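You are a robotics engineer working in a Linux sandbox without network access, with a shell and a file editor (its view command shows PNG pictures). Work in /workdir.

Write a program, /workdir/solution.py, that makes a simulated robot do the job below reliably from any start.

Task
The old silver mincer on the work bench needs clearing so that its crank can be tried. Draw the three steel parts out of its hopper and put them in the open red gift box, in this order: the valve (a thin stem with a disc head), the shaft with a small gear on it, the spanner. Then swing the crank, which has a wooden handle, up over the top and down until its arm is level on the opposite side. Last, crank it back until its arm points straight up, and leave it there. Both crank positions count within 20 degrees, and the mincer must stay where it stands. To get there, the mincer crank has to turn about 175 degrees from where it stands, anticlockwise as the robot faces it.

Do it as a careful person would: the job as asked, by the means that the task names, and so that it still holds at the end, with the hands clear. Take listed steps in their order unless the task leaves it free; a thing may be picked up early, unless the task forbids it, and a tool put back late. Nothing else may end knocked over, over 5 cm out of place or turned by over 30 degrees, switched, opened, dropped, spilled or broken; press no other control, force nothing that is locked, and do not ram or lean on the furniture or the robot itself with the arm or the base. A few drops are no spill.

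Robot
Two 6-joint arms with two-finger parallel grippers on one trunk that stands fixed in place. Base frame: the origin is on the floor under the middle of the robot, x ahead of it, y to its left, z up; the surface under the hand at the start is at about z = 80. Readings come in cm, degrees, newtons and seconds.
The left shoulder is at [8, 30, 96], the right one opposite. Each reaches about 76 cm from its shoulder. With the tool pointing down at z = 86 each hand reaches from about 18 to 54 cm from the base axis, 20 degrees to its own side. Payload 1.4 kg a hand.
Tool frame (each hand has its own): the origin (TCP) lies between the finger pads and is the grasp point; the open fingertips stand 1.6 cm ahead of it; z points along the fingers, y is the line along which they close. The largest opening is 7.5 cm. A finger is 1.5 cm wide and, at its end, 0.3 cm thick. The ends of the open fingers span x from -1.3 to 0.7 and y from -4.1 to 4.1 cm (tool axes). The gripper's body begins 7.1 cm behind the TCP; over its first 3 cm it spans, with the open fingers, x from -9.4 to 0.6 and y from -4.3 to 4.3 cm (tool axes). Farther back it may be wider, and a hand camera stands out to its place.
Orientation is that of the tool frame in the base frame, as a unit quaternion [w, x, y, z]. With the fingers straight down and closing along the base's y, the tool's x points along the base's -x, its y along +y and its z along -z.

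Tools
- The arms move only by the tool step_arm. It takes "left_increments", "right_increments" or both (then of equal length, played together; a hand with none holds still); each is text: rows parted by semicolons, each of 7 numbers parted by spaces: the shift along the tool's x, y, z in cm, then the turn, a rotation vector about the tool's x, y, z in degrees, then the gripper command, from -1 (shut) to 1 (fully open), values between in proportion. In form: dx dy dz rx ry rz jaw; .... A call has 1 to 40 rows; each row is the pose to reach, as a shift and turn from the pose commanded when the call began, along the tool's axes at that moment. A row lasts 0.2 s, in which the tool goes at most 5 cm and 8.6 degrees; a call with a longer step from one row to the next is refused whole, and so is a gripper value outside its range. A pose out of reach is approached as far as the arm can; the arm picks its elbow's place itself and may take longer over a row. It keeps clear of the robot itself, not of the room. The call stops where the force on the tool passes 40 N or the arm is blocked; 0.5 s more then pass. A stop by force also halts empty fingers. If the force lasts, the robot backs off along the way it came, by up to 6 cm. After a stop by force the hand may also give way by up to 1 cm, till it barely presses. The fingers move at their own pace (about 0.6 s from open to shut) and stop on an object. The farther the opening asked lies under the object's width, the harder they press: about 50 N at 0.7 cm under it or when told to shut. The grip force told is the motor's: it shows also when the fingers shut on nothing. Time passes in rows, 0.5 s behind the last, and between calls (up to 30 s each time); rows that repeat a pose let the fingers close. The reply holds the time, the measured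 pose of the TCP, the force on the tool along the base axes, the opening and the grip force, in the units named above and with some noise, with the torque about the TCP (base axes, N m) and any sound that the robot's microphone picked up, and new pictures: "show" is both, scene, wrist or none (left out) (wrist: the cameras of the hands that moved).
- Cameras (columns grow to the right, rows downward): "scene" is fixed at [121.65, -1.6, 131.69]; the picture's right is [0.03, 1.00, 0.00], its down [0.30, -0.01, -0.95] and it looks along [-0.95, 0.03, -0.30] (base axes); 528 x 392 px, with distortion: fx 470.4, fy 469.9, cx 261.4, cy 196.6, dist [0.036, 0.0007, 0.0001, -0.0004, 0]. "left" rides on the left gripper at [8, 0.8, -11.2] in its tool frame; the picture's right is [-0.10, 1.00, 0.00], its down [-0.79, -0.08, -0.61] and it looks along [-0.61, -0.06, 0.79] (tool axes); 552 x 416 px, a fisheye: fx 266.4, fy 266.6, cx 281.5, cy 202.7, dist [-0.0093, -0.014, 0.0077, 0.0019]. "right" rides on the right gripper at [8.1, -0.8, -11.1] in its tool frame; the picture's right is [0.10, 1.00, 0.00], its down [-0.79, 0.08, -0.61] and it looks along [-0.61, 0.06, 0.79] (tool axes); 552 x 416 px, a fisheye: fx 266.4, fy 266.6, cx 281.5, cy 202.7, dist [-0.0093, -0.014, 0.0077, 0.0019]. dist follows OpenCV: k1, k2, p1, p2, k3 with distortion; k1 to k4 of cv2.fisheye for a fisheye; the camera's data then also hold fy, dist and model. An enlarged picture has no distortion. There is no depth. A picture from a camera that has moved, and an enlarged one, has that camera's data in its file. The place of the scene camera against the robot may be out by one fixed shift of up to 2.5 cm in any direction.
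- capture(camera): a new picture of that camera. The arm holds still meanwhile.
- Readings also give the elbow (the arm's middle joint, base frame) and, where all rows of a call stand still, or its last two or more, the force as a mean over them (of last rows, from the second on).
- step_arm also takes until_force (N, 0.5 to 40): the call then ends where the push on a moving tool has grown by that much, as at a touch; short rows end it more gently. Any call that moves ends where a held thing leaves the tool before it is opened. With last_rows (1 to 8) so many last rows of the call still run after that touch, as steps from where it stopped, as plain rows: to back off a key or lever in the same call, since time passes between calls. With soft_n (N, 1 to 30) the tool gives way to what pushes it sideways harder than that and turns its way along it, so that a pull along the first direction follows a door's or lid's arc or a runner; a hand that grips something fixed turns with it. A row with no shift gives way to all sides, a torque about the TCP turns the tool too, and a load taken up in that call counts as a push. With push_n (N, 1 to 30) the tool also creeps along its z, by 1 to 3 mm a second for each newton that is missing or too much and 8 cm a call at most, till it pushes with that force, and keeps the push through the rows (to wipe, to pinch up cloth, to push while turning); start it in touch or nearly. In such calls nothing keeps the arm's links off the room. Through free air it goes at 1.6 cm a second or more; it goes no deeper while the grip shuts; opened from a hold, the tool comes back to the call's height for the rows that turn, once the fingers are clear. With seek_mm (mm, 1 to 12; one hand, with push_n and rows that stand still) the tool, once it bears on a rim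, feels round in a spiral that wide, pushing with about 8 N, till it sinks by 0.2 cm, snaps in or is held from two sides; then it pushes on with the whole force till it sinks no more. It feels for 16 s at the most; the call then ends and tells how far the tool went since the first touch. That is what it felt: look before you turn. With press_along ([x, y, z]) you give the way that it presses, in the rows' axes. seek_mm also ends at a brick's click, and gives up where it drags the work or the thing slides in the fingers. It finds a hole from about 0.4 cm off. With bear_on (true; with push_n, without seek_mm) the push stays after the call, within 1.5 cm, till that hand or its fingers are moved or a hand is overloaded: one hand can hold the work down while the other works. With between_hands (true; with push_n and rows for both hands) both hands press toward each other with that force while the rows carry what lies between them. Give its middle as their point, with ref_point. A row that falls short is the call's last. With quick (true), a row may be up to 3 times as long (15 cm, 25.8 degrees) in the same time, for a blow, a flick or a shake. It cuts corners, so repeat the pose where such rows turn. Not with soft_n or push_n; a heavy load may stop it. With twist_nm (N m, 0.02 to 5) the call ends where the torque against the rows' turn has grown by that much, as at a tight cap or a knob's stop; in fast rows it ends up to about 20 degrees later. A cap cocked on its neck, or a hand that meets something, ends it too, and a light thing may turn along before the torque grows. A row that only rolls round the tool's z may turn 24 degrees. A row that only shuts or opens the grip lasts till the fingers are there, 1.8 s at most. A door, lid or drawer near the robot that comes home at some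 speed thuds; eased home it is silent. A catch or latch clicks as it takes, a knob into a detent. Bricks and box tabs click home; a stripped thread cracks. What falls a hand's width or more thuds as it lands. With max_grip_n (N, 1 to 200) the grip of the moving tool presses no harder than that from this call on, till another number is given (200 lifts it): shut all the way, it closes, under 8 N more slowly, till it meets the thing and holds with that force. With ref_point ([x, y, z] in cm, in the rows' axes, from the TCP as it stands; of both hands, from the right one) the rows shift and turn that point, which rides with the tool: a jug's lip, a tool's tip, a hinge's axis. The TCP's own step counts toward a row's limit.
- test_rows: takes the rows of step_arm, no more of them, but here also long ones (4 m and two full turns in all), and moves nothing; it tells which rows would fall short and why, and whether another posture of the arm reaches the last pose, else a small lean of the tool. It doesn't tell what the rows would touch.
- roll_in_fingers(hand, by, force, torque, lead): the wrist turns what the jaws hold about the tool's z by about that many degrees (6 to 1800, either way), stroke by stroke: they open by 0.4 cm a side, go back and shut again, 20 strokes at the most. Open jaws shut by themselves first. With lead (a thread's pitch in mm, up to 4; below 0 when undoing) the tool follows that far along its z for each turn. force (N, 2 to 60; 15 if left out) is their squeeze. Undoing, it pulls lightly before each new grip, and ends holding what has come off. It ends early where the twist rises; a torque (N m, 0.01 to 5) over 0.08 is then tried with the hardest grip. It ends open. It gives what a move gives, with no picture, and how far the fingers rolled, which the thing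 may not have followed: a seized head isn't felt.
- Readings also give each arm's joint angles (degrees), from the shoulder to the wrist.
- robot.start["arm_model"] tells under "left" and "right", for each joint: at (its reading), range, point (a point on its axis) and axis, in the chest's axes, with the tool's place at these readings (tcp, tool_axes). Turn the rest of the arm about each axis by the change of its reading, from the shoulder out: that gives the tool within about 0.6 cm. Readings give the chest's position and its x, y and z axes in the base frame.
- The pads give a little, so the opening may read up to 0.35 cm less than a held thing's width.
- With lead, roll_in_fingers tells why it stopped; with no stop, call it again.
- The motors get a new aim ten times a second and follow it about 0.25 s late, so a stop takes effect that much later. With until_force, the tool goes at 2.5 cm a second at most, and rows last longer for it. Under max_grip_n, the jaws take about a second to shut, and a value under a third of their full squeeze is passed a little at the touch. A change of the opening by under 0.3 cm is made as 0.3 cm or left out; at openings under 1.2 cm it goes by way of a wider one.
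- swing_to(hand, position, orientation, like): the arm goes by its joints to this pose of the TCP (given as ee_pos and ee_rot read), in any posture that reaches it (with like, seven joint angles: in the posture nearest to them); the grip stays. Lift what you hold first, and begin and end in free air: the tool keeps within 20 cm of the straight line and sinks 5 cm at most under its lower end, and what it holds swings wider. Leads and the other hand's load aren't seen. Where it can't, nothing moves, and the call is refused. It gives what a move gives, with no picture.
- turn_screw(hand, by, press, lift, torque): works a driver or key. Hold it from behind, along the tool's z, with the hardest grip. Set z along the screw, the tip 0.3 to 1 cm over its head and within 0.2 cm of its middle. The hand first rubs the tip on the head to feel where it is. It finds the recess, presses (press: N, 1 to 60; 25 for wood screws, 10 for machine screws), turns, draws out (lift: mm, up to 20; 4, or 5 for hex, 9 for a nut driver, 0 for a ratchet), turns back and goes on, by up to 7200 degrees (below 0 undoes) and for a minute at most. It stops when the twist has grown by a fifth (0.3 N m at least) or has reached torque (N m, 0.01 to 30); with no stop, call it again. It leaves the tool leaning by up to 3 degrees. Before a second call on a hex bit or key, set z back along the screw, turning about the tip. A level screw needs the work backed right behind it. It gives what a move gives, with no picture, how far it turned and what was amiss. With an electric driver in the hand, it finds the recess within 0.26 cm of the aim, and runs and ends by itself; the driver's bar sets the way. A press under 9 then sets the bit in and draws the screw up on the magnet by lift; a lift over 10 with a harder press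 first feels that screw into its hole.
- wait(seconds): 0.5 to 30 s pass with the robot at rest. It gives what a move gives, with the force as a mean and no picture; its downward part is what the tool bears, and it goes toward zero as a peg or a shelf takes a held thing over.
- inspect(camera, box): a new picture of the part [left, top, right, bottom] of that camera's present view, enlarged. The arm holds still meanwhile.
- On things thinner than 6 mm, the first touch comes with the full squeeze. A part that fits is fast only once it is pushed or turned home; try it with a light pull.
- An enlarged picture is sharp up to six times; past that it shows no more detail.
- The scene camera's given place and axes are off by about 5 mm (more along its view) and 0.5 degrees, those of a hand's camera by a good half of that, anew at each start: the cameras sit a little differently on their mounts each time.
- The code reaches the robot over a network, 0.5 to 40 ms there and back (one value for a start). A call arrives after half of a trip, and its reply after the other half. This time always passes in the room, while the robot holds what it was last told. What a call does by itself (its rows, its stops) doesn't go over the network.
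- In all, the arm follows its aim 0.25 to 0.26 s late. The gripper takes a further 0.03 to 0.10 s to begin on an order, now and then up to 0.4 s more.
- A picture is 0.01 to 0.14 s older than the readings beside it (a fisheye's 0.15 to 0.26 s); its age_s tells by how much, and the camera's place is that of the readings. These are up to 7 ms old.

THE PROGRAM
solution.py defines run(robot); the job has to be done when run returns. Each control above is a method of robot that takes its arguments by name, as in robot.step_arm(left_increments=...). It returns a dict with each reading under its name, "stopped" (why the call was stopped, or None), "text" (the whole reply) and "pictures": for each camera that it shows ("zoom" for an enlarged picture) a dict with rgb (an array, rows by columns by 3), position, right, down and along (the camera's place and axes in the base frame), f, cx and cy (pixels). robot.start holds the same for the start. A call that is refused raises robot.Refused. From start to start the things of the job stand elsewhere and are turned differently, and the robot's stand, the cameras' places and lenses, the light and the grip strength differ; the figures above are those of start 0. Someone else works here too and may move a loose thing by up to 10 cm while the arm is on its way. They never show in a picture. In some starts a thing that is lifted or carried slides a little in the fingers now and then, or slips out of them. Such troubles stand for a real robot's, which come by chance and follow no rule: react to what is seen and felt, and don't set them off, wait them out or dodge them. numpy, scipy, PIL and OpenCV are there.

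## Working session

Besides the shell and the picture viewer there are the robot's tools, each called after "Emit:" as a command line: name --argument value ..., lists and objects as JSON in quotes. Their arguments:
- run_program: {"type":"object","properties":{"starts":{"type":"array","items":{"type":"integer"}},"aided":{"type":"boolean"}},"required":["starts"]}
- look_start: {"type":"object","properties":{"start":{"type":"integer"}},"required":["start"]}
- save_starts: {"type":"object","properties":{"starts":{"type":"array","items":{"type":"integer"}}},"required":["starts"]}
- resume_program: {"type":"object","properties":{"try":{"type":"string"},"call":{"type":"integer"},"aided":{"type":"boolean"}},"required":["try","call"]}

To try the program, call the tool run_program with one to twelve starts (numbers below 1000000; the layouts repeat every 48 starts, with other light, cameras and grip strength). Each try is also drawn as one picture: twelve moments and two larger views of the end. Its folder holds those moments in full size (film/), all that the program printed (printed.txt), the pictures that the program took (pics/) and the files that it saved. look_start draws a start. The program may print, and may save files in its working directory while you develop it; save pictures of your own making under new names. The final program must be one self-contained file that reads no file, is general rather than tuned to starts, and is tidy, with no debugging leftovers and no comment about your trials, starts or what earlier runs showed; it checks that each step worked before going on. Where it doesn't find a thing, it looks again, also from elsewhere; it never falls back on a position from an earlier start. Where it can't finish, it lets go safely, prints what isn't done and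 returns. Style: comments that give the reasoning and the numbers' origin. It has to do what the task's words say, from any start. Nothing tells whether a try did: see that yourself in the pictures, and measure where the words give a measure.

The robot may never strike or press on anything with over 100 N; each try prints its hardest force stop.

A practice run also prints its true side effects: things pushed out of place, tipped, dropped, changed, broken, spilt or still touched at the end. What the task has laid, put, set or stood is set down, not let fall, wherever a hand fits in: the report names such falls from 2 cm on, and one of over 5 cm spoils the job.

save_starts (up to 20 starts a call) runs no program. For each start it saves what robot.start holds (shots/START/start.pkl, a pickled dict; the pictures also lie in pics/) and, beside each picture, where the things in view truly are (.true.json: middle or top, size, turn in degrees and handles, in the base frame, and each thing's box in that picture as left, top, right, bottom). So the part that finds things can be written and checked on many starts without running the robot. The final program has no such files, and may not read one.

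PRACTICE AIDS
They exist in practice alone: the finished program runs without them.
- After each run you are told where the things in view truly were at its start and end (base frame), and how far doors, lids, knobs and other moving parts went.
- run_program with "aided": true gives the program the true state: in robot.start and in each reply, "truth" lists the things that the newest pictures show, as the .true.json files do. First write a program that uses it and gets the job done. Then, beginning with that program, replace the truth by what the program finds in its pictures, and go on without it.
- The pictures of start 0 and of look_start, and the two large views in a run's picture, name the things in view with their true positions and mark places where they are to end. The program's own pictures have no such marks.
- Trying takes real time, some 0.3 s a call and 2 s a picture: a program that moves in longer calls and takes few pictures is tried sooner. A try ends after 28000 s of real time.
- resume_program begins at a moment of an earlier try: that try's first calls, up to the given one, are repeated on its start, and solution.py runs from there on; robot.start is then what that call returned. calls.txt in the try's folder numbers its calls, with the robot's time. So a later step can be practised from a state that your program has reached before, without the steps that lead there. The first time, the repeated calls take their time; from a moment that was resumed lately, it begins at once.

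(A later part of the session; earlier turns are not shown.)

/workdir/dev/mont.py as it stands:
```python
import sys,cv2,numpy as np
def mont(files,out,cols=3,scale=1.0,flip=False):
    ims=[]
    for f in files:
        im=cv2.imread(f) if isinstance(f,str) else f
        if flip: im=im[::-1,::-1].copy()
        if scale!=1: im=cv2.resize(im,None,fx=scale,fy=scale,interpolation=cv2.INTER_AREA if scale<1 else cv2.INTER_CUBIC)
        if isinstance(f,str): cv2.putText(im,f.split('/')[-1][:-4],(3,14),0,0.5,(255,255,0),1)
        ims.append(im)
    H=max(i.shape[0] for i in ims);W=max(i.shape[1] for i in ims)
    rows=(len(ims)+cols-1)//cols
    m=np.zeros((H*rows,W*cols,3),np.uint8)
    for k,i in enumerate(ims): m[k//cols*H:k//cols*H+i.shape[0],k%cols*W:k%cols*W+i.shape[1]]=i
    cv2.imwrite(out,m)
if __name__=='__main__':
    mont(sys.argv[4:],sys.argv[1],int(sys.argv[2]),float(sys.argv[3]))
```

Emit:
run_program --starts '[4831,4832,4833,4834,4835,4837,4838,4841,4846,4847,4821,4844]' --aided false

```text
start 4831: the program ran to its end; ended at 300 s after 226 calls; force stops 0; side effects: none; picture: runs/030_start4831/film.png
truly, at the start (base frame, cm): engine valve middle [73.3, 5.3, 97.8], turned 65.0 degrees; gift box middle [60.3, -36.0, 84.8], turned -32.0 degrees; pinion shaft middle [69.8, 1.8, 98.0], turned 65.0 degrees; old spanner middle [72.0, 5.2, 97.5], turned 65.0 degrees; mincer crank middle [62.6, -6.6, 91.9], turned to -56.8 degrees (shut 0.0, open 360.0); strap drawer middle [65.7, -30.0, 66.9], slid to 0.0 (shut 0.0, open 32.0); tag drawer middle [65.7, 20.5, 66.9], slid to 0.0 (shut 0.0, open 32.0); ribbon bracelet middle [77.5, 29.0, 81.1], turned -90.0 degrees; leather key fob middle [80.0, -25.9, 80.3], turned -90.0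 degrees; mincer ornament middle [75.8, 4.9, 87.8], turned 90.0 degrees; corded bracelet middle [80.0, -44.0, 80.8], turned -90.0 degrees; care card middle [78.5, -12.2, 80.1], turned -90.0 degrees; sponge middle [80.0, 45.0, 81.6]
truly, at the end (base frame, cm): engine valve middle [59.6, -37.0, 81.4], turned 72.0 degrees; gift box middle [60.3, -36.0, 84.8], turned -32.0 degrees; pinion shaft middle [62.1, -33.5, 81.6], turned -94.0 degrees; old spanner middle [59.1, -39.3, 80.6], turned 64.0 degrees; mincer crank middle [62.5, 5.6, 102.4], turned to 28.6 degrees (shut 0.0, open 360.0); ribbon bracelet middle [77.5, 29.0, 81.1], turned -90.0 degrees; mincer ornament middle [75.7, 4.8, 87.8], turned 88.0 degrees; corded bracelet middle [80.0, -44.0, 80.8], turned -90.0 degrees; mincer ring nut middle [77.3, 4.9, 90.7], turned to 0.0 degrees (shut 0.0, open 120.0); sponge middle [80.0, 45.0, 81.6]; leather key fob middle [80.0, -25.9, 80.3], turned -90.0 degrees; leather strap middle [76.5, -65.0, 80.2], turned -92.0 degrees; brown fob key ring middle [80.0, -21.8, 80.3], turned to -0.1 degrees (shut -120.0, open 120.0); tag drawer middle [65.7, 20.5, 66.9], slid to 0.0 (shut 0.0, open 32.0); ribbon bracelet middle [87.5, -35.0, 81.2], turned -90.0 degrees; strap drawer middle [65.7, -30.0, 66.9], slid to 0.0 (shut 0.0, open 32.0)
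truly, parts that move: mincer crank turns from 0 (shut) to 360 (open) degrees: -56.8 at the start, -57.3 to 117.6 on the way, 28.6 at the end; strap drawer slides from 0 (shut) to 320 (open) mm: 0 at the start, 0 to 0 on the way, 0 at the end; tag drawer slides from 0 (shut) to 320 (open) mm: 0 at the start, 0 to 0 on the way, 0 at the end; mincer ring nut turns from 0 (shut) to 120 (open) degrees: 0 at the start, 0 to 0 on the way, 0 at the end; brown fob key ring turns from -120 (shut) to 120 (open) degrees: -0.1 at the start, -0.1 to -0.1 on the way, -0.1 at the end; teal fob rivet slides from 0 (shut) to 3 (open) mm: 0 at the start, 0 to 0 on the way, 0 at the end; teal fob key ring turns from -120 (shut) to 120 (open) degrees: -0.1 at the start, -0.1 to -0.1 on the way, -0.1 at the end; brown fob rivet slides from 0 (shut) to 3 (open) mm: 0 at the start, 0 to 0 on the way, 0 at the end
Done: the three parts are in the gift box, and the crank has been over and stands upright.

start 4832: the program ran to its end; ended at 294 s after 218 calls; force stops 0; side effects: none; picture: runs/030_start4832/film.png
truly, at the start (base frame, cm): engine valve middle [63.3, 5.3, 97.8], turned 65.0 degrees; gift box middle [51.0, -39.0, 84.8], turned -120.0 degrees; pinion shaft middle [59.8, 1.8, 98.0], turned 65.0 degrees; old spanner middle [62.0, 5.2, 97.5], turned 65.0 degrees; mincer crank middle [52.6, -6.6, 91.9], turned to -56.8 degrees (shut 0.0, open 360.0); strap drawer middle [55.7, -30.0, 66.9], slid to 0.0 (shut 0.0, open 32.0); tag drawer middle [55.7, 20.5, 66.9], slid to 0.0 (shut 0.0, open 32.0); ribbon bracelet middle [67.5, 29.0, 81.1], turned -90.0 degrees; leather key fob middle [70.0, -25.9, 80.3], turned -90.0 degrees; brown fob key ring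 middle [70.0, -21.8, 80.3], turned to -0.1 degrees (shut -120.0, open 120.0); corded bracelet middle [70.0, -44.0, 80.8], turned -90.0 degrees; mincer ornament middle [65.8, 4.9, 87.8], turned 90.0 degrees; sponge middle [70.0, 45.0, 81.6]; care card middle [68.5, -12.2, 80.1], turned -90.0 degrees; mincer ring nut middle [67.3, 5.1, 90.7], turned to 0.0 degrees (shut 0.0, open 120.0); leather key fob middle [76.5, -25.9, 80.3], turned -90.0 degrees
truly, at the end (base frame, cm): engine valve middle [50.2, -36.8, 81.4], turned -62.0 degrees; gift box middle [51.0, -39.0, 84.8], turned -120.0 degrees; pinion shaft middle [50.9, -39.1, 81.5], turned 76.0 degrees; old spanner middle [50.0, -41.8, 81.3], turned -37.0 degrees; mincer crank middle [52.5, 5.7, 102.4], turned to 28.8 degrees (shut 0.0, open 360.0); mincer ornament middle [65.7, 4.8, 87.8], turned 88.0 degrees; ribbon bracelet middle [67.5, 29.0, 81.1], turned -90.0 degrees; mincer ring nut middle [67.3, 4.9, 90.7], turned to 0.0 degrees (shut 0.0, open 120.0); corded bracelet middle [70.0, -44.0, 80.8], turned -90.0 degrees; sponge middle [70.0, 45.0, 81.6]; leather key fob middle [70.0, -25.9, 80.3], turned -90.0 degrees; leather strap middle [66.5, -65.0, 80.2], turned -92.0 degrees; tag drawer middle [55.7, 20.5, 66.9], slid to 0.0 (shut 0.0, open 32.0)
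truly, parts that move: mincer crank turns from 0 (shut) to 360 (open) degrees: -56.8 at the start, -57.4 to 116.9 on the way, 28.8 at the end; strap drawer slides from 0 (shut) to 320 (open) mm: 0 at the start, 0 to 0 on the way, 0 at the end; tag drawer slides from 0 (shut) to 320 (open) mm: 0 at the start, 0 to 0 on the way, 0 at the end; brown fob key ring turns from -120 (shut) to 120 (open) degrees: -0.1 at the start, -0.1 to -0.1 on the way, -0.1 at the end; mincer ring nut turns from 0 (shut) to 120 (open) degrees: 0 at the start, 0 to 0 on the way, 0 at the end; teal fob key ring turns from -120 (shut) to 120 (open) degrees: -0.1 at the start, -0.1 to -0.1 on the way, -0.1 at the end; press ram slides from 0 (shut) to 30 (open) mm: 0 at the start, 0 to 0 on the way, 0 at the end; brown fob rivet slides from 0 (shut) to 3 (open) mm: 0 at the start, 0 to 0 on the way, 0 at the end
Done: the three parts are in the gift box, and the crank has been over and stands upright.

start 4833: the program ran to its end; ended at 307 s after 235 calls; force stops 0; side effects: none; picture: runs/030_start4833/film.png
truly, at the start (base frame, cm): engine valve middle [68.3, 5.3, 97.8], turned 65.0 degrees; gift box middle [51.0, -22.3, 84.8], turned -139.0 degrees; pinion shaft middle [64.8, 1.8, 98.0], turned 65.0 degrees; old spanner middle [67.0, 5.2, 97.5], turned 65.0 degrees; mincer crank middle [57.6, -6.6, 91.9], turned to -56.8 degrees (shut 0.0, open 360.0); strap drawer middle [60.7, -30.0, 66.9], slid to 0.0 (shut 0.0, open 32.0); tag drawer middle [60.7, 20.5, 66.9], slid to 0.0 (shut 0.0, open 32.0); ribbon bracelet middle [72.5, 29.0, 81.1], turned -90.0 degrees; leather key fob middle [75.0, -25.9, 80.3], turned -90.0 degrees; mincer ornament middle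 [70.8, 4.9, 87.8], turned 90.0 degrees; corded bracelet middle [75.0, -44.0, 80.8], turned -90.0 degrees; care card middle [73.5, -12.2, 80.1], turned -90.0 degrees; sponge middle [75.0, 45.0, 81.6]; mincer ring nut middle [72.3, 5.1, 90.7], turned to 0.0 degrees (shut 0.0, open 120.0); leather key fob middle [81.5, -25.9, 80.3], turned -90.0 degrees; ribbon bracelet middle [82.5, -35.0, 81.2], turned -90.0 degrees
truly, at the end (base frame, cm): engine valve middle [48.6, -18.7, 81.4], turned 145.0 degrees; gift box middle [51.0, -22.3, 84.8], turned -139.0 degrees; pinion shaft middle [53.2, -24.1, 81.6], turned 101.0 degrees; old spanner middle [49.5, -20.1, 81.3], turned 48.0 degrees; mincer crank middle [57.5, 5.4, 102.4], turned to 27.9 degrees (shut 0.0, open 360.0); ribbon bracelet middle [72.5, 29.0, 81.1], turned -90.0 degrees; mincer ornament middle [70.7, 4.8, 87.8], turned 89.0 degrees; corded bracelet middle [75.0, -44.0, 80.8], turned -90.0 degrees; mincer ring nut middle [72.3, 4.9, 90.7], turned to 0.0 degrees (shut 0.0, open 120.0); sponge middle [75.0, 45.0, 81.6]; leather key fob middle [75.0, -25.9, 80.3], turned -90.0 degrees; leather strap middle [71.5, -65.0, 80.2], turned -92.0 degrees; brown fob key ring middle [75.0, -21.8, 80.3], turned to -0.1 degrees (shut -120.0, open 120.0); tag drawer middle [60.7, 20.5, 66.9], slid to 0.0 (shut 0.0, open 32.0); strap drawer middle [60.7, -30.0, 66.9], slid to 0.0 (shut 0.0, open 32.0); ribbon bracelet middle [82.5, -35.0, 81.2], turned -90.0 degrees
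truly, parts that move: mincer crank turns from 0 (shut) to 360 (open) degrees: -56.8 at the start, -57.4 to 117.3 on the way, 27.9 at the end; strap drawer slides from 0 (shut) to 320 (open) mm: 0 at the start, 0 to 0 on the way, 0 at the end; tag drawer slides from 0 (shut) to 320 (open) mm: 0 at the start, 0 to 0 on the way, 0 at the end; mincer ring nut turns from 0 (shut) to 120 (open) degrees: 0 at the start, 0 to 0 on the way, 0 at the end; brown fob rivet slides from 0 (shut) to 3 (open) mm: 0 at the start, 0 to 0 on the way, 0 at the end; brown fob key ring turns from -120 (shut) to 120 (open) degrees: -0.1 at the start, -0.1 to -0.1 on the way, -0.1 at the end; teal fob key ring turns from -120 (shut) to 120 (open) degrees: -0.1 at the start, -0.1 to -0.1 on the way, -0.1 at the end; teal fob rivet slides from 0 (shut) to 3 (open) mm: 0 at the start, 0 to 0 on the way, 0 at the end
Done: the three parts are in the gift box, and the crank has been over and stands upright.

start 4834: the program ran to its end; ended at 298 s after 223 calls; force stops 0; side effects: none; picture: runs/030_start4834/film.png
truly, at the start (base frame, cm): engine valve middle [63.3, 5.3, 97.8], turned 65.0 degrees; gift box middle [46.9, -21.2, 84.8], turned -69.0 degrees; pinion shaft middle [59.8, 1.8, 98.0], turned 65.0 degrees; old spanner middle [62.0, 5.2, 97.5], turned 65.0 degrees; mincer crank middle [52.6, -6.6, 91.9], turned to -56.8 degrees (shut 0.0, open 360.0); tag drawer middle [55.7, 20.5, 66.9], slid to 0.0 (shut 0.0, open 32.0); ribbon bracelet middle [67.5, 29.0, 81.1], turned -90.0 degrees; strap drawer middle [55.7, -30.0, 66.9], slid to 0.0 (shut 0.0, open 32.0); mincer ornament middle [65.8, 4.9, 87.8], turned 90.0 degrees; sponge middle [70.0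, 45.0, 81.6]; mincer ring nut middle [67.3, 5.1, 90.7], turned to 0.0 degrees (shut 0.0, open 120.0); box lid middle [79.2, 26.0, 83.2], turned -86.0 degrees; gift box middle [79.2, 26.0, 81.6], turned -86.0 degrees; leather key fob middle [70.0, -25.9, 80.3], turned -90.0 degrees; brown fob key ring middle [70.0, -21.8, 80.3], turned to -0.1 degrees (shut -120.0, open 120.0); corded bracelet middle [70.0, -44.0, 80.8], turned -90.0 degrees
truly, at the end (base frame, cm): engine valve middle [45.2, -17.5, 81.4], turned 122.0 degrees; gift box middle [46.9, -21.2, 84.8], turned -69.0 degrees; pinion shaft middle [48.1, -23.9, 81.6], turned -97.0 degrees; old spanner middle [46.4, -18.9, 81.3], turned 25.0 degrees; mincer crank middle [52.5, 5.4, 102.4], turned to 28.2 degrees (shut 0.0, open 360.0); ribbon bracelet middle [67.5, 29.0, 81.1], turned -90.0 degrees; mincer ornament middle [65.7, 4.8, 87.8], turned 89.0 degrees; mincer ring nut middle [67.3, 5.0, 90.7], turned to 0.0 degrees (shut 0.0, open 120.0); corded bracelet middle [70.0, -44.0, 80.8], turned -90.0 degrees; sponge middle [70.0, 45.0, 81.6]; leather key fob middle [70.0, -25.9, 80.3], turned -90.0 degrees; leather strap middle [66.5, -65.0, 80.2], turned -92.0 degrees; tag drawer middle [55.7, 20.5, 66.9], slid to 0.0 (shut 0.0, open 32.0)
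truly, parts that move: mincer crank turns from 0 (shut) to 360 (open) degrees: -56.8 at the start, -57.3 to 118.2 on the way, 28.2 at the end; tag drawer slides from 0 (shut) to 320 (open) mm: 0 at the start, 0 to 0 on the way, 0 at the end; strap drawer slides from 0 (shut) to 320 (open) mm: 0 at the start, 0 to 0 on the way, 0 at the end; mincer ring nut turns from 0 (shut) to 120 (open) degrees: 0 at the start, 0 to 0 on the way, 0 at the end; brown fob key ring turns from -120 (shut) to 120 (open) degrees: -0.1 at the start, -0.1 to -0.1 on the way, -0.1 at the end; brown fob rivet slides from 0 (shut) to 3 (open) mm: 0 at the start, 0 to 0 on the way, 0 at the end; teal fob key ring turns from -120 (shut) to 120 (open) degrees: -0.1 at the start, -0.1 to -0.1 on the way, -0.1 at the end; teal fob rivet slides from 0 (shut) to 3 (open) mm: 0 at the start, 0 to 0 on the way, 0 at the end
Done: the three parts are in the gift box, and the crank has been over and stands upright.

start 4835: the program ran to its end; ended at 305 s after 236 calls; force stops 0; side effects: none; picture: runs/030_start4835/film.png
truly, at the start (base frame, cm): engine valve middle [73.3, 10.3, 97.8], turned 65.0 degrees; gift box middle [50.4, -23.1, 84.8], turned -93.0 degrees; pinion shaft middle [69.8, 6.8, 98.0], turned 65.0 degrees; old spanner middle [72.0, 10.2, 97.5], turned 65.0 degrees; mincer crank middle [62.6, -1.6, 91.9], turned to -56.8 degrees (shut 0.0, open 360.0); tag drawer middle [65.7, 25.5, 66.9], slid to 0.0 (shut 0.0, open 32.0); strap drawer middle [65.7, -25.0, 66.9], slid to 0.0 (shut 0.0, open 32.0); mincer ornament middle [75.8, 9.9, 87.8], turned 90.0 degrees; ribbon bracelet middle [77.5, 34.0, 81.1], turned -90.0 degrees; corded bracelet middle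 [80.0, -39.0, 80.8], turned -90.0 degrees; leather key fob middle [80.0, -20.9, 80.3], turned -90.0 degrees; mincer ring nut middle [77.3, 10.1, 90.7], turned to 0.0 degrees (shut 0.0, open 120.0)
truly, at the end (base frame, cm): engine valve middle [50.0, -23.3, 81.4], turned 69.0 degrees; gift box middle [50.4, -23.1, 84.8], turned -93.0 degrees; pinion shaft middle [50.3, -20.8, 81.6], turned -74.0 degrees; mincer crank middle [62.5, 10.5, 102.4], turned to 28.7 degrees (shut 0.0, open 360.0); mincer ornament middle [75.8, 9.8, 87.8], turned 89.0 degrees; mincer ring nut middle [77.3, 10.0, 90.7], turned to 0.0 degrees (shut 0.0, open 120.0); ribbon bracelet middle [77.5, 34.0, 81.1], turned -90.0 degrees; corded bracelet middle [80.0, -39.0, 80.8], turned -90.0 degrees; leather strap middle [76.5, -60.0, 80.2], turned -92.0 degrees; tag drawer middle [65.7, 25.5, 66.9], slid to 0.0 (shut 0.0, open 32.0); sponge middle [80.0, 50.0, 81.6]; leather strap middle [82.0, -58.0, 80.2], turned -90.0 degrees
truly, parts that move: mincer crank turns from 0 (shut) to 360 (open) degrees: -56.8 at the start, -57.1 to 117 on the way, 28.7 at the end; tag drawer slides from 0 (shut) to 320 (open) mm: 0 at the start, 0 to 0 on the way, 0 at the end; strap drawer slides from 0 (shut) to 320 (open) mm: 0 at the start, 0 to 0 on the way, 0 at the end; mincer ring nut turns from 0 (shut) to 120 (open) degrees: 0 at the start, 0 to 0 on the way, 0 at the end; brown fob key ring turns from -120 (shut) to 120 (open) degrees: -0.1 at the start, -0.1 to -0.1 on the way, -0.1 at the end; brown fob rivet slides from 0 (shut) to 3 (open) mm: 0 at the start, 0 to 0 on the way, 0 at the end; teal fob rivet slides from 0 (shut) to 3 (open) mm: 0 at the start, 0 to 0 on the way, 0 at the end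; teal fob key ring turns from -120 (shut) to 120 (open) degrees: -0.1 at the start, -0.1 to -0.1 on the way, -0.1 at the end
Done: the three parts are in the gift box, and the crank has been over and stands upright.

start 4837: the program ran to its end; ended at 307 s after 225 calls; force stops 0; side effects: none; picture: runs/030_start4837/film.png
truly, at the start (base frame, cm): engine valve middle [68.3, 5.3, 97.8], turned 65.0 degrees; gift box middle [55.9, -28.2, 84.8], turned -122.0 degrees; pinion shaft middle [64.8, 1.8, 98.0], turned 65.0 degrees; old spanner middle [67.0, 5.2, 97.5], turned 65.0 degrees; mincer crank middle [57.6, -6.6, 91.9], turned to -56.8 degrees (shut 0.0, open 360.0); strap drawer middle [60.7, -30.0, 66.9], slid to 0.0 (shut 0.0, open 32.0); tag drawer middle [60.7, 20.5, 66.9], slid to 0.0 (shut 0.0, open 32.0); ribbon bracelet middle [72.5, 29.0, 81.1], turned -90.0 degrees; leather key fob middle [75.0, -25.9, 80.3], turned -90.0 degrees; brown fob rivet middle [75.0, -24.5, 81.0], slid to 0.0 (shut 0.0, open 0.3); brown fob key ring middle [75.0, -21.8, 80.3], turned to -0.1 degrees (shut -120.0, open 120.0); mincer ornament middle [70.8, 4.9, 87.8], turned 90.0 degrees; corded bracelet middle [75.0, -44.0, 80.8], turned -90.0 degrees; sponge middle [75.0, 45.0, 81.6]; care card middle [73.5, -12.2, 80.1], turned -90.0 degrees; mincer ring nut middle [72.3, 5.1, 90.7], turned to 0.0 degrees (shut 0.0, open 120.0)
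truly, at the end (base frame, cm): engine valve middle [54.9, -26.2, 81.4], turned -69.0 degrees; gift box middle [56.0, -28.0, 84.8], turned -122.0 degrees; pinion shaft middle [58.4, -29.8, 81.6], turned 117.0 degrees; old spanner middle [57.6, -27.6, 81.3], turned 10.0 degrees; mincer crank middle [57.5, 5.6, 102.4], turned to 28.5 degrees (shut 0.0, open 360.0); ribbon bracelet middle [72.5, 29.0, 81.1], turned -90.0 degrees; mincer ornament middle [70.7, 4.8, 87.8], turned 88.0 degrees; corded bracelet middle [75.0, -44.0, 80.8], turned -90.0 degrees; mincer ring nut middle [72.3, 4.9, 90.7], turned to 0.0 degrees (shut 0.0, open 120.0); sponge middle [75.0, 45.0, 81.6]; leather key fob middle [75.0, -25.9, 80.3], turned -90.0 degrees; brown fob rivet middle [75.0, -24.5, 81.0], slid to 0.0 (shut 0.0, open 0.3); leather strap middle [71.5, -65.0, 80.2], turned -92.0 degrees; brown fob key ring middle [75.0, -21.8, 80.3], turned to -0.1 degrees (shut -120.0, open 120.0); tag drawer middle [60.7, 20.5, 66.9], slid to 0.0 (shut 0.0, open 32.0)
truly, parts that move: mincer crank turns from 0 (shut) to 360 (open) degrees: -56.8 at the start, -57.4 to 117.9 on the way, 28.5 at the end; strap drawer slides from 0 (shut) to 320 (open) mm: 0 at the start, 0 to 0 on the way, 0 at the end; tag drawer slides from 0 (shut) to 320 (open) mm: 0 at the start, 0 to 0 on the way, 0 at the end; brown fob rivet slides from 0 (shut) to 3 (open) mm: 0 at the start, 0 to 0 on the way, 0 at the end; brown fob key ring turns from -120 (shut) to 120 (open) degrees: -0.1 at the start, -0.1 to -0.1 on the way, -0.1 at the end; mincer ring nut turns from 0 (shut) to 120 (open) degrees: 0 at the start, 0 to 0 on the way, 0 at the end; teal fob rivet slides from 0 (shut) to 3 (open) mm: 0 at the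 start, 0 to 0 on the way, 0 at the end; teal fob key ring turns from -120 (shut) to 120 (open) degrees: -0.1 at the start, -0.1 to -0.1 on the way, -0.1 at the end
Done: the three parts are in the gift box, and the crank has been over and stands upright.

start 4838: the program ran to its end; ended at 304 s after 229 calls; force stops 0; side effects: none; picture: runs/030_start4838/film.png
truly, at the start (base frame, cm): engine valve middle [68.3, 0.3, 97.8], turned 65.0 degrees; gift box middle [53.5, -40.7, 84.8], turned 74.0 degrees; pinion shaft middle [64.8, -3.2, 98.0], turned 65.0 degrees; old spanner middle [67.0, 0.2, 97.5], turned 65.0 degrees; mincer crank middle [57.6, -11.6, 91.9], turned to -56.8 degrees (shut 0.0, open 360.0); strap drawer middle [60.7, -35.0, 66.9], slid to 0.0 (shut 0.0, open 32.0); tag drawer middle [60.7, 15.5, 66.9], slid to 0.0 (shut 0.0, open 32.0); ribbon bracelet middle [72.5, 24.0, 81.1], turned -90.0 degrees; leather key fob middle [75.0, -30.9, 80.3], turned -90.0 degrees; brown fob key ring middle [75.0, -26.8, 80.3], turned to -0.1 degrees (shut -120.0, open 120.0); care card middle [73.5, -17.2, 80.1], turned -90.0 degrees; sponge middle [75.0, 40.0, 81.6]; corded bracelet middle [75.0, -49.0, 80.8], turned -90.0 degrees; mincer ornament middle [70.8, -0.1, 87.8], turned 90.0 degrees; leather key fob middle [81.5, -30.9, 80.3], turned -90.0 degrees; mincer ring nut middle [72.3, 0.1, 90.7], turned to 0.0 degrees (shut 0.0, open 120.0)
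truly, at the end (base frame, cm): engine valve middle [53.3, -40.5, 81.4], turned -63.0 degrees; gift box middle [53.6, -40.9, 84.8], turned 74.0 degrees; pinion shaft middle [53.0, -42.4, 81.5], turned -125.0 degrees; old spanner middle [54.7, -37.9, 81.3], turned -7.0 degrees; mincer crank middle [57.5, 0.5, 102.4], turned to 27.5 degrees (shut 0.0, open 360.0); ribbon bracelet middle [72.5, 24.0, 81.1], turned -90.0 degrees; corded bracelet middle [75.0, -49.0, 80.8], turned -90.0 degrees; sponge middle [75.0, 40.0, 81.6]; mincer ornament middle [70.7, -0.2, 87.8], turned 88.0 degrees; leather key fob middle [75.0, -30.9, 80.3], turned -90.0 degrees; brown fob key ring middle [75.0, -26.8, 80.3], turned to -0.1 degrees (shut -120.0, open 120.0); mincer ring nut middle [72.2, -0.1, 90.7], turned to 0.0 degrees (shut 0.0, open 120.0); strap drawer middle [60.7, -35.0, 66.9], slid to 0.0 (shut 0.0, open 32.0); ribbon bracelet middle [82.5, -40.0, 81.2], turned -90.0 degrees
truly, parts that move: mincer crank turns from 0 (shut) to 360 (open) degrees: -56.8 at the start, -57.2 to 113.3 on the way, 27.5 at the end; strap drawer slides from 0 (shut) to 320 (open) mm: 0 at the start, 0 to 0 on the way, 0 at the end; tag drawer slides from 0 (shut) to 320 (open) mm: 0 at the start, 0 to 0 on the way, 0 at the end; brown fob key ring turns from -120 (shut) to 120 (open) degrees: -0.1 at the start, -0.1 to -0.1 on the way, -0.1 at the end; mincer ring nut turns from 0 (shut) to 120 (open) degrees: 0 at the start, 0 to 0 on the way, 0 at the end; brown fob rivet slides from 0 (shut) to 3 (open) mm: 0 at the start, 0 to 0 on the way, 0 at the end; teal fob rivet slides from 0 (shut) to 3 (open) mm: 0 at the start, 0 to 0 on the way, 0 at the end; teal fob key ring turns from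 -120 (shut) to 120 (open) degrees: -0.1 at the start, -0.1 to -0.1 on the way, -0.1 at the end
Done: the three parts are in the gift box, and the crank has been over and stands upright.

start 4841: the program ran to its end; ended at 296 s after 221 calls; force stops 0; side effects: none; picture: runs/030_start4841/film.png
truly, at the start (base frame, cm): engine valve middle [63.3, 5.3, 97.8], turned 65.0 degrees; gift box middle [49.9, -36.9, 84.8], turned -160.0 degrees; pinion shaft middle [59.8, 1.8, 98.0], turned 65.0 degrees; old spanner middle [62.0, 5.2, 97.5], turned 65.0 degrees; mincer crank middle [52.6, -6.6, 91.9], turned to -56.8 degrees (shut 0.0, open 360.0); tag drawer middle [55.7, 20.5, 66.9], slid to 0.0 (shut 0.0, open 32.0); ribbon bracelet middle [67.5, 29.0, 81.1], turned -90.0 degrees; strap drawer middle [55.7, -30.0, 66.9], slid to 0.0 (shut 0.0, open 32.0); mincer ornament middle [65.8, 4.9, 87.8], turned 90.0 degrees; sponge middle [70.0, 45.0, 81.6]; mincer ring nut middle [67.3, 5.1, 90.7], turned to 0.0 degrees (shut 0.0, open 120.0); box lid middle [79.2, 26.0, 83.2], turned -86.0 degrees; leather key fob middle [70.0, -25.9, 80.3], turned -90.0 degrees; gift box middle [79.2, 26.0, 81.6], turned -86.0 degrees; brown fob key ring middle [70.0, -21.8, 80.3], turned to -0.1 degrees (shut -120.0, open 120.0); care card middle [68.5, -12.2, 80.1], turned -90.0 degrees
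truly, at the end (base frame, cm): engine valve middle [50.6, -38.4, 81.4], turned -106.0 degrees; gift box middle [49.9, -36.9, 84.8], turned -160.0 degrees; pinion shaft middle [50.3, -36.1, 81.5], turned -89.0 degrees; old spanner middle [50.8, -40.1, 81.7], turned 128.0 degrees; mincer crank middle [52.5, 5.6, 102.4], turned to 28.1 degrees (shut 0.0, open 360.0); ribbon bracelet middle [67.5, 29.0, 81.1], turned -90.0 degrees; mincer ornament middle [65.7, 4.8, 87.8], turned 88.0 degrees; corded bracelet middle [70.0, -44.0, 80.8], turned -90.0 degrees; mincer ring nut middle [67.2, 4.9, 90.7], turned to 0.0 degrees (shut 0.0, open 120.0); sponge middle [70.0, 45.0, 81.6]; leather key fob middle [70.0, -25.9, 80.3], turned -90.0 degrees; leather strap middle [66.5, -65.0, 80.2], turned -92.0 degrees; brown fob key ring middle [70.0, -21.8, 80.3], turned to -0.1 degrees (shut -120.0, open 120.0); tag drawer middle [55.7, 20.5, 66.9], slid to 0.0 (shut 0.0, open 32.0); ribbon bracelet middle [77.5, -35.0, 81.2], turned -90.0 degrees; strap drawer middle [55.7, -30.0, 66.9], slid to 0.0 (shut 0.0, open 32.0)
truly, parts that move: mincer crank turns from 0 (shut) to 360 (open) degrees: -56.8 at the start, -57.4 to 117.1 on the way, 28.1 at the end; tag drawer slides from 0 (shut) to 320 (open) mm: 0 at the start, 0 to 0 on the way, 0 at the end; strap drawer slides from 0 (shut) to 320 (open) mm: 0 at the start, 0 to 0 on the way, 0 at the end; mincer ring nut turns from 0 (shut) to 120 (open) degrees: 0 at the start, 0 to 0 on the way, 0 at the end; brown fob key ring turns from -120 (shut) to 120 (open) degrees: -0.1 at the start, -0.1 to -0.1 on the way, -0.1 at the end; brown fob rivet slides from 0 (shut) to 3 (open) mm: 0 at the start, 0 to 0 on the way, 0 at the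 end; teal fob key ring turns from -120 (shut) to 120 (open) degrees: -0.1 at the start, -0.1 to -0.1 on the way, -0.1 at the end; press ram slides from 0 (shut) to 30 (open) mm: 0 at the start, 0 to 0 on the way, 0 at the end
Done: the three parts are in the gift box, and the crank has been over and stands upright.

start 4846: the program ran to its end; ended at 306 s after 232 calls; force stops 0; side effects: none; picture: runs/030_start4846/film.png
truly, at the start (base frame, cm): engine valve middle [73.3, 0.3, 97.8], turned 65.0 degrees; gift box middle [59.6, -41.8, 84.8], turned -34.0 degrees; pinion shaft middle [69.8, -3.2, 98.0], turned 65.0 degrees; old spanner middle [72.0, 0.2, 97.5], turned 65.0 degrees; mincer crank middle [62.6, -11.6, 91.9], turned to -56.8 degrees (shut 0.0, open 360.0); strap drawer middle [65.7, -35.0, 66.9], slid to 0.0 (shut 0.0, open 32.0); tag drawer middle [65.7, 15.5, 66.9], slid to 0.0 (shut 0.0, open 32.0); ribbon bracelet middle [77.5, 24.0, 81.1], turned -90.0 degrees; leather key fob middle [80.0, -30.9, 80.3], turned -90.0 degrees; care card middle [78.5, -17.2, 80.1], turned -90.0 degrees; sponge middle [80.0, 40.0, 81.6]; mincer ornament middle [75.8, -0.1, 87.8], turned 90.0 degrees
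truly, at the end (base frame, cm): engine valve middle [58.8, -42.2, 81.4], turned 52.0 degrees; gift box middle [59.6, -41.8, 84.8], turned -34.0 degrees; pinion shaft middle [60.8, -39.1, 81.5], turned -97.0 degrees; old spanner middle [57.2, -45.5, 80.6], turned 56.0 degrees; mincer crank middle [62.5, 0.5, 102.4], turned to 28.2 degrees (shut 0.0, open 360.0); ribbon bracelet middle [77.5, 24.0, 81.1], turned -90.0 degrees; corded bracelet middle [80.0, -49.0, 80.8], turned -90.0 degrees; sponge middle [80.0, 40.0, 81.6]; mincer ornament middle [75.7, -0.2, 87.8], turned 88.0 degrees; leather key fob middle [80.0, -30.9, 80.3], turned -90.0 degrees; mincer ring nut middle [77.2, -0.1, 90.7], turned to 0.0 degrees (shut 0.0, open 120.0); strap drawer middle [65.7, -35.0, 66.9], slid to 0.0 (shut 0.0, open 32.0); ribbon bracelet middle [87.5, -40.0, 81.2], turned -90.0 degrees; box lid middle [89.2, 21.0, 83.2], turned -86.0 degrees
truly, parts that move: mincer crank turns from 0 (shut) to 360 (open) degrees: -56.8 at the start, -57.3 to 119.5 on the way, 28.2 at the end; strap drawer slides from 0 (shut) to 320 (open) mm: 0 at the start, 0 to 0 on the way, 0 at the end; tag drawer slides from 0 (shut) to 320 (open) mm: 0 at the start, 0 to 0 on the way, 0 at the end; mincer ring nut turns from 0 (shut) to 120 (open) degrees: 0 at the start, 0 to 0 on the way, 0 at the end; brown fob key ring turns from -120 (shut) to 120 (open) degrees: -0.1 at the start, -0.1 to -0.1 on the way, -0.1 at the end; brown fob rivet slides from 0 (shut) to 3 (open) mm: 0 at the start, 0 to 0 on the way, 0 at the end; teal fob rivet slides from 0 (shut) to 3 (open) mm: 0 at the start, 0 to 0 on the way, 0 at the end; teal fob key ring turns from -120 (shut) to 120 (open) degrees: -0.1 at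 the start, -0.1 to -0.1 on the way, -0.1 at the end
Done: the three parts are in the gift box, and the crank has been over and stands upright.

start 4847: the program ran to its end; ended at 374 s after 277 calls; force stops 0; side effects: none; picture: runs/030_start4847/film.png
truly, at the start (base frame, cm): engine valve middle [68.3, 0.3, 97.8], turned 65.0 degrees; gift box middle [56.0, -43.4, 84.8], turned 152.0 degrees; pinion shaft middle [64.8, -3.2, 98.0], turned 65.0 degrees; old spanner middle [67.0, 0.2, 97.5], turned 65.0 degrees; mincer crank middle [57.6, -11.6, 91.9], turned to -56.8 degrees (shut 0.0, open 360.0); strap drawer middle [60.7, -35.0, 66.9], slid to 0.0 (shut 0.0, open 32.0); tag drawer middle [60.7, 15.5, 66.9], slid to 0.0 (shut 0.0, open 32.0); ribbon bracelet middle [72.5, 24.0, 81.1], turned -90.0 degrees; leather key fob middle [75.0, -30.9, 80.3], turned -90.0 degrees; brown fob key ring middle [75.0, -26.8, 80.3], turned to -0.1 degrees (shut -120.0, open 120.0); care card middle [73.5, -17.2, 80.1], turned -90.0 degrees; sponge middle [75.0, 40.0, 81.6]; mincer ornament middle [70.8, -0.1, 87.8], turned 90.0 degrees; corded bracelet middle [75.0, -49.0, 80.8], turned -90.0 degrees; leather key fob middle [81.5, -30.9, 80.3], turned -90.0 degrees; mincer ring nut middle [72.3, 0.1, 90.7], turned to 0.0 degrees (shut 0.0, open 120.0)
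truly, at the end (base frame, cm): engine valve middle [55.0, -43.4, 81.4], turned 54.0 degrees; gift box middle [56.0, -43.4, 84.8], turned 152.0 degrees; pinion shaft middle [57.5, -40.3, 81.6], turned -94.0 degrees; old spanner middle [55.1, -45.8, 81.3], turned -29.0 degrees; mincer crank middle [57.5, 0.4, 102.4], turned to 27.5 degrees (shut 0.0, open 360.0); ribbon bracelet middle [72.5, 24.0, 81.1], turned -90.0 degrees; corded bracelet middle [75.0, -49.0, 80.8], turned -90.0 degrees; sponge middle [75.0, 40.0, 81.6]; mincer ornament middle [70.7, -0.2, 87.8], turned 88.0 degrees; leather key fob middle [75.0, -30.9, 80.3], turned -90.0 degrees; mincer ring nut middle [72.2, -0.1, 90.7], turned to 0.0 degrees (shut 0.0, open 120.0); strap drawer middle [60.7, -35.0, 66.9], slid to 0.0 (shut 0.0, open 32.0)
truly, parts that move: mincer crank turns from 0 (shut) to 360 (open) degrees: -56.8 at the start, -57.3 to 117.2 on the way, 27.5 at the end; strap drawer slides from 0 (shut) to 320 (open) mm: 0 at the start, 0 to 0 on the way, 0 at the end; tag drawer slides from 0 (shut) to 320 (open) mm: 0 at the start, 0 to 0 on the way, 0 at the end; brown fob key ring turns from -120 (shut) to 120 (open) degrees: -0.1 at the start, -0.1 to -0.1 on the way, -0.1 at the end; mincer ring nut turns from 0 (shut) to 120 (open) degrees: 0 at the start, 0 to 0 on the way, 0 at the end; brown fob rivet slides from 0 (shut) to 3 (open) mm: 0 at the start, 0 to 0 on the way, 0 at the end; press ram slides from 0 (shut) to 30 (open) mm: 0 at the start, 0 to 0 on the way, 0 at the end; teal fob rivet slides from 0 (shut) to 3 (open) mm: 0 at the start, 0 to 0 on the way, 0 at the end
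Trouble: the spanner has slid in the fingers
Trouble: the spanner has slid in the fingers
Done: the three parts are in the gift box, and the crank has been over and stands upright.

start 4821: the program ran to its end; ended at 446 s after 319 calls; force stops 0; side effects: none; picture: runs/030_start4821/film.png
truly, at the start (base frame, cm): engine valve middle [73.3, 5.3, 97.8], turned 65.0 degrees; gift box middle [54.3, -17.8, 84.8], turned 21.0 degrees; pinion shaft middle [69.8, 1.8, 98.0], turned 65.0 degrees; old spanner middle [72.0, 5.2, 97.5], turned 65.0 degrees; mincer crank middle [62.6, -6.6, 91.9], turned to -56.8 degrees (shut 0.0, open 360.0); strap drawer middle [65.7, -30.0, 66.9], slid to 0.0 (shut 0.0, open 32.0); tag drawer middle [65.7, 20.5, 66.9], slid to 0.0 (shut 0.0, open 32.0); ribbon bracelet middle [77.5, 29.0, 81.1], turned -90.0 degrees; leather key fob middle [80.0, -25.9, 80.3], turned -90.0 degrees; mincer ornament middle [75.8, 4.9, 87.8], turned 90.0 degrees; sponge middle [80.0, 45.0, 81.6]; corded bracelet middle [80.0, -44.0, 80.8], turned -90.0 degrees; care card middle [78.5, -12.2, 80.1], turned -90.0 degrees
truly, at the end (base frame, cm): engine valve middle [54.2, -20.5, 81.4], turned 63.0 degrees; gift box middle [54.3, -17.8, 84.8], turned 21.0 degrees; pinion shaft middle [54.3, -17.9, 81.8], turned 6.0 degrees; old spanner middle [51.5, -2.6, 80.9], turned 31.0 degrees; mincer crank middle [62.6, -6.6, 91.8], turned to -57.2 degrees (shut 0.0, open 360.0); ribbon bracelet middle [77.5, 29.0, 81.1], turned -90.0 degrees; mincer ornament middle [75.8, 4.9, 87.8], turned 90.0 degrees; mincer ring nut middle [77.3, 5.1, 90.7], turned to 0.0 degrees (shut 0.0, open 120.0); corded bracelet middle [80.0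, -44.0, 80.8], turned -90.0 degrees; sponge middle [80.0, 45.0, 81.6]; leather key fob middle [80.0, -25.9, 80.3], turned -90.0 degrees; leather strap middle [76.5, -65.0, 80.2], turned -92.0 degrees; tag drawer middle [65.7, 20.5, 66.9], slid to 0.0 (shut 0.0, open 32.0); box lid middle [89.2, 26.0, 83.2], turned -86.0 degrees
truly, parts that move: mincer crank turns from 0 (shut) to 360 (open) degrees: -56.8 at the start, -57.2 to -56.8 on the way, -57.2 at the end; strap drawer slides from 0 (shut) to 320 (open) mm: 0 at the start, 0 to 0 on the way, 0 at the end; tag drawer slides from 0 (shut) to 320 (open) mm: 0 at the start, 0 to 0 on the way, 0 at the end; mincer ring nut turns from 0 (shut) to 120 (open) degrees: 0 at the start, 0 to 0 on the way, 0 at the end; brown fob key ring turns from -120 (shut) to 120 (open) degrees: -0.1 at the start, -0.1 to -0.1 on the way, -0.1 at the end; brown fob rivet slides from 0 (shut) to 3 (open) mm: 0 at the start, 0 to 0 on the way, 0 at the end; teal fob key ring turns from -120 (shut) to 120 (open) degrees: -0.1 at the start, -0.1 to -0.1 on the way, -0.1 at the end
Trouble: the spanner has slid in the fingers
Trouble: the spanner has slid in the fingers
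Trouble: the spanner has slid in the fingers
Trouble: the spanner has slid in the fingers
Trouble: the spanner has slid in the fingers
Trouble: the spanner has slid in the fingers
Not done: the spanner into the gift box; the crank over to level; the crank back to upright

start 4844: the program ran to its end; ended at 320 s after 250 calls; force stops 0; side effects: none; picture: runs/030_start4844/film.png
truly, at the start (base frame, cm): engine valve middle [73.3, 10.3, 97.8], turned 65.0 degrees; gift box middle [65.2, -20.9, 84.8], turned -82.0 degrees; pinion shaft middle [69.8, 6.8, 98.0], turned 65.0 degrees; old spanner middle [72.0, 10.2, 97.5], turned 65.0 degrees; mincer crank middle [62.6, -1.6, 91.9], turned to -56.8 degrees (shut 0.0, open 360.0); strap drawer middle [65.7, -25.0, 66.9], slid to 0.0 (shut 0.0, open 32.0); tag drawer middle [65.7, 25.5, 66.9], slid to 0.0 (shut 0.0, open 32.0); mincer ornament middle [75.8, 9.9, 87.8], turned 90.0 degrees; ribbon bracelet middle [77.5, 34.0, 81.1], turned -90.0 degrees; leather key fob middle [80.0, -20.9, 80.3], turned -90.0 degrees; mincer ring nut middle [77.3, 10.1, 90.7], turned to 0.0 degrees (shut 0.0, open 120.0)
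truly, at the end (base frame, cm): engine valve middle [65.1, -19.9, 81.4], turned -31.0 degrees; gift box middle [65.2, -20.9, 84.8], turned -82.0 degrees; pinion shaft middle [65.2, -23.1, 81.6], turned 78.0 degrees; old spanner middle [65.0, -16.6, 80.6], turned -70.0 degrees; mincer crank middle [62.5, 10.2, 102.4], turned to 27.1 degrees (shut 0.0, open 360.0); mincer ornament middle [75.8, 9.8, 87.8], turned 89.0 degrees; mincer ring nut middle [77.3, 10.0, 90.7], turned to 0.0 degrees (shut 0.0, open 120.0); ribbon bracelet middle [77.5, 34.0, 81.1], turned -90.0 degrees; corded bracelet middle [80.0, -39.0, 80.8], turned -90.0 degrees; leather strap middle [76.5, -60.0, 80.2], turned -92.0 degrees; sponge middle [80.0, 50.0, 81.6]; leather strap middle [82.0, -58.0, 80.2], turned -90.0 degrees; tag drawer middle [65.7, 25.5, 66.9], slid to 0.0 (shut 0.0, open 32.0); leather key fob middle [80.0, -20.9, 80.3], turned -90.0 degrees; box lid middle [89.2, 31.0, 83.2], turned -86.0 degrees
truly, parts that move: mincer crank turns from 0 (shut) to 360 (open) degrees: -56.8 at the start, -57.6 to 116.9 on the way, 27.1 at the end; strap drawer slides from 0 (shut) to 320 (open) mm: 0 at the start, 0 to 0 on the way, 0 at the end; tag drawer slides from 0 (shut) to 320 (open) mm: 0 at the start, 0 to 0 on the way, 0 at the end; mincer ring nut turns from 0 (shut) to 120 (open) degrees: 0 at the start, 0 to 0 on the way, 0 at the end; brown fob key ring turns from -120 (shut) to 120 (open) degrees: -0.1 at the start, -0.1 to -0.1 on the way, -0.1 at the end; press ram slides from 0 (shut) to 30 (open) mm: 0 at the start, 0 to 0 on the way, 0 at the end; press lever turns from 0 (shut) to 63 (open) degrees: -0 at the start, -0 to -0 on the way, -0 at the end; brown fob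 rivet slides from 0 (shut) to 3 (open) mm: 0 at the start, 0 to 0 on the way, 0 at the end
Done: the three parts are in the gift box, and the crank has been over and stands upright.
```

```bash
cd /workdir; ls runs/030_start4821; ls runs/030_start4821/pics | wc -l; ls runs/030_start4821/pics | grep -v json | tail -70 | tr '\n' ' '; echo; grep -v step_arm runs/030_start4821/calls.txt | tail -75 | tr '\n' ';'; cat dev/fs.py
```

```text
calls.txt
film
film.png
pics
printed.txt
solution.py
180
085_zoom.png 093_zoom.png 096_zoom.png 109_zoom.png 113_zoom.png 116_zoom.png 117_zoom.png 124_zoom.png 125_zoom.png 130_right.png 135_right.png 136_zoom.png 149_zoom.png 150_zoom.png 156_zoom.png 160_zoom.png 175_zoom.png 180_zoom.png 182_zoom.png 183_zoom.png 190_zoom.png 191_zoom.png 196_right.png 201_right.png 202_zoom.png 210_zoom.png 211_left.png 214_right.png 215_right.png 219_zoom.png 220_zoom.png 224_right.png 231_right.png 232_zoom.png 240_zoom.png 241_left.png 244_right.png 245_right.png 248_zoom.png 249_zoom.png 254_right.png 259_right.png 260_zoom.png 268_zoom.png 269_left.png 272_right.png 273_right.png 277_zoom.png 278_zoom.png 282_right.png 287_right.png 288_zoom.png 296_zoom.png 297_left.png 300_right.png 301_right.png 305_zoom.png 306_zoom.png 310_right.png 316_right.png 317_zoom.png 324_zoom.png 325_left.png 328_right.png 329_right.png 333_zoom.png 334_zoom.png 338_right.png 343_right.png 344_zoom.png 
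47 61.4 s inspect;51 69.9 s capture;56 74.4 s capture;57 75.2 s inspect;69 88.9 s inspect;70 90.2 s inspect;76 97.4 s inspect;79 100.4 s inspect;89 117.4 s inspect;93 123.2 s inspect;95 125.0 s inspect;96 125.7 s inspect;102 132.2 s inspect;103 133.7 s inspect;107 142.6 s capture;112 147.4 s capture;113 148.1 s inspect;124 160.1 s inspect;125 161.4 s inspect;131 168.1 s inspect;134 171.1 s inspect;148 189.1 s inspect;152 195.3 s inspect;154 197.3 s inspect;155 198.0 s inspect;161 205.0 s inspect;162 206.1 s inspect;166 214.6 s capture;171 219.2 s capture;172 219.8 s inspect;179 232.1 s inspect;180 233.3 s capture;183 237.2 s capture;184 238.1 s capture;187 244.2 s inspect;188 245.4 s inspect;192 253.5 s capture;198 259.0 s capture;199 259.7 s inspect;206 272.5 s inspect;207 273.7 s capture;210 277.6 s capture;211 278.6 s capture;214 284.7 s inspect;215 285.9 s inspect;219 294.0 s capture;224 298.6 s capture;225 299.2 s inspect;232 311.6 s inspect;233 312.6 s capture;236 316.4 s capture;237 317.2 s capture;240 323.3 s inspect;241 324.5 s inspect;245 332.8 s capture;250 337.4 s capture;251 338.1 s inspect;258 350.1 s inspect;259 351.4 s capture;262 355.5 s capture;263 356.3 s capture;266 362.4 s inspect;267 363.6 s inspect;271 371.9 s capture;276 376.5 s capture;277 377.2 s inspect;284 389.8 s inspect;285 390.8 s capture;288 394.7 s capture;289 395.5 s capture;292 401.6 s inspect;293 402.7 s inspect;297 410.8 s capture;302 415.4 s capture;303 416.0 s inspect;import sys,glob; sys.path.insert(0,'/workdir/dev')
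from mont import mont
import cv2,pickle
run=glob.glob('/workdir/runs/%s*'%sys.argv[1])[0]; cols=int(sys.argv[2]); sc=float(sys.argv[3]); ims=[]
def get(n):
    import os; f=f"{run}/f{n:03d}.jpg"; im=cv2.imread(f) if os.path.exists(f) else None
    if im is None:
        try: d=pickle.load(open(f'{run}/v{n:03d}.pkl','rb'))
        except FileNotFoundError: return None
        im=d['view']['rgb'][::-1,::-1,::-1].copy(); cv2.putText(im,'v%d %s %s'%(n,d['side'],d['who']),(3,14),0,.5,(255,255,0),1)
    return im
for a in sys.argv[4:]:
    if '-' in a:
        lo,hi=map(int,a.split('-')); ims+=[cv2.imread(f) for f in sorted(glob.glob(run+'/f*.jpg')) if lo<=int(f[-7:-4])<=hi]
    else: ims.append(get(int(a)))
mont([i for i in ims if i is not None],'/workdir/dev/m.png',cols,sc)
```

```bash
cd /workdir; python - <<'EOF'
import sys; sys.path.insert(0,'dev')
from mont import mont
import cv2
ims=[]
for n in (191,202,220,232,249,260,278,288,334,344):
    im=cv2.imread('runs/030_start4821/pics/%03d_zoom.png'%n)[::-1,::-1].copy(); cv2.putText(im,str(n),(3,20),0,.7,(255,255,0),2); ims.append(im)
mont(ims,'dev/m.png',4,0.7)
EOF
cat runs/030_start4821/pics/202_zoom.json; cat dev/lib.py | head -60
```

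```text
{"position": [42.78, -20.91, 99.23], "right": [-0.0829, 0.989, -0.122], "down": [0.4988, 0.1471, 0.8542], "along": [0.8628, 0.01, -0.5055], "f": 735.9, "cx": 288.1, "cy": 316.6, "age_s": 0.171}"""load the sources for offline tests"""
import sys,glob,os,pickle,json
sys.path.insert(0,'/workdir/dev')
from mont import mont
_g={'__name__':'offline'}
for f in sorted(glob.glob('/workdir/src/[a-y]_*.py')): exec(compile(open(f).read(),f,'exec'),_g)
_src=open('/workdir/src/z_debug.py').read()
exec(_src[_src.index('def overlay'):_src.index('_fit = fit')]+_src[_src.index('def truth'):],_g)
globals().update({k:v for k,v in _g.items() if not k.startswith('__')})
np.set_printoptions(suppress=True,precision=2,linewidth=170)
def start(s): return pickle.load(open(f'/workdir/shots/{s}/start.pkl','rb'))
def things(s):
    out={}
    for x in json.load(open(f'/workdir/shots/{s}/pics/000_scene.true.json'))['things']:
        if x['name']!='gift box' or x['size'][2]>5: out[x['name']]=x
    return out
def loadview(f):
    d=pickle.load(open(f,'rb')); v=View.__new__(View); v.__dict__.update(d['view'],maps={}); v.shades=blurred(np.log(v.rgb.astype(np.float32)+25),0.9); d['view']=v; return d
class Fake:
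    def __init__(s,n): s.start=start(n)
```

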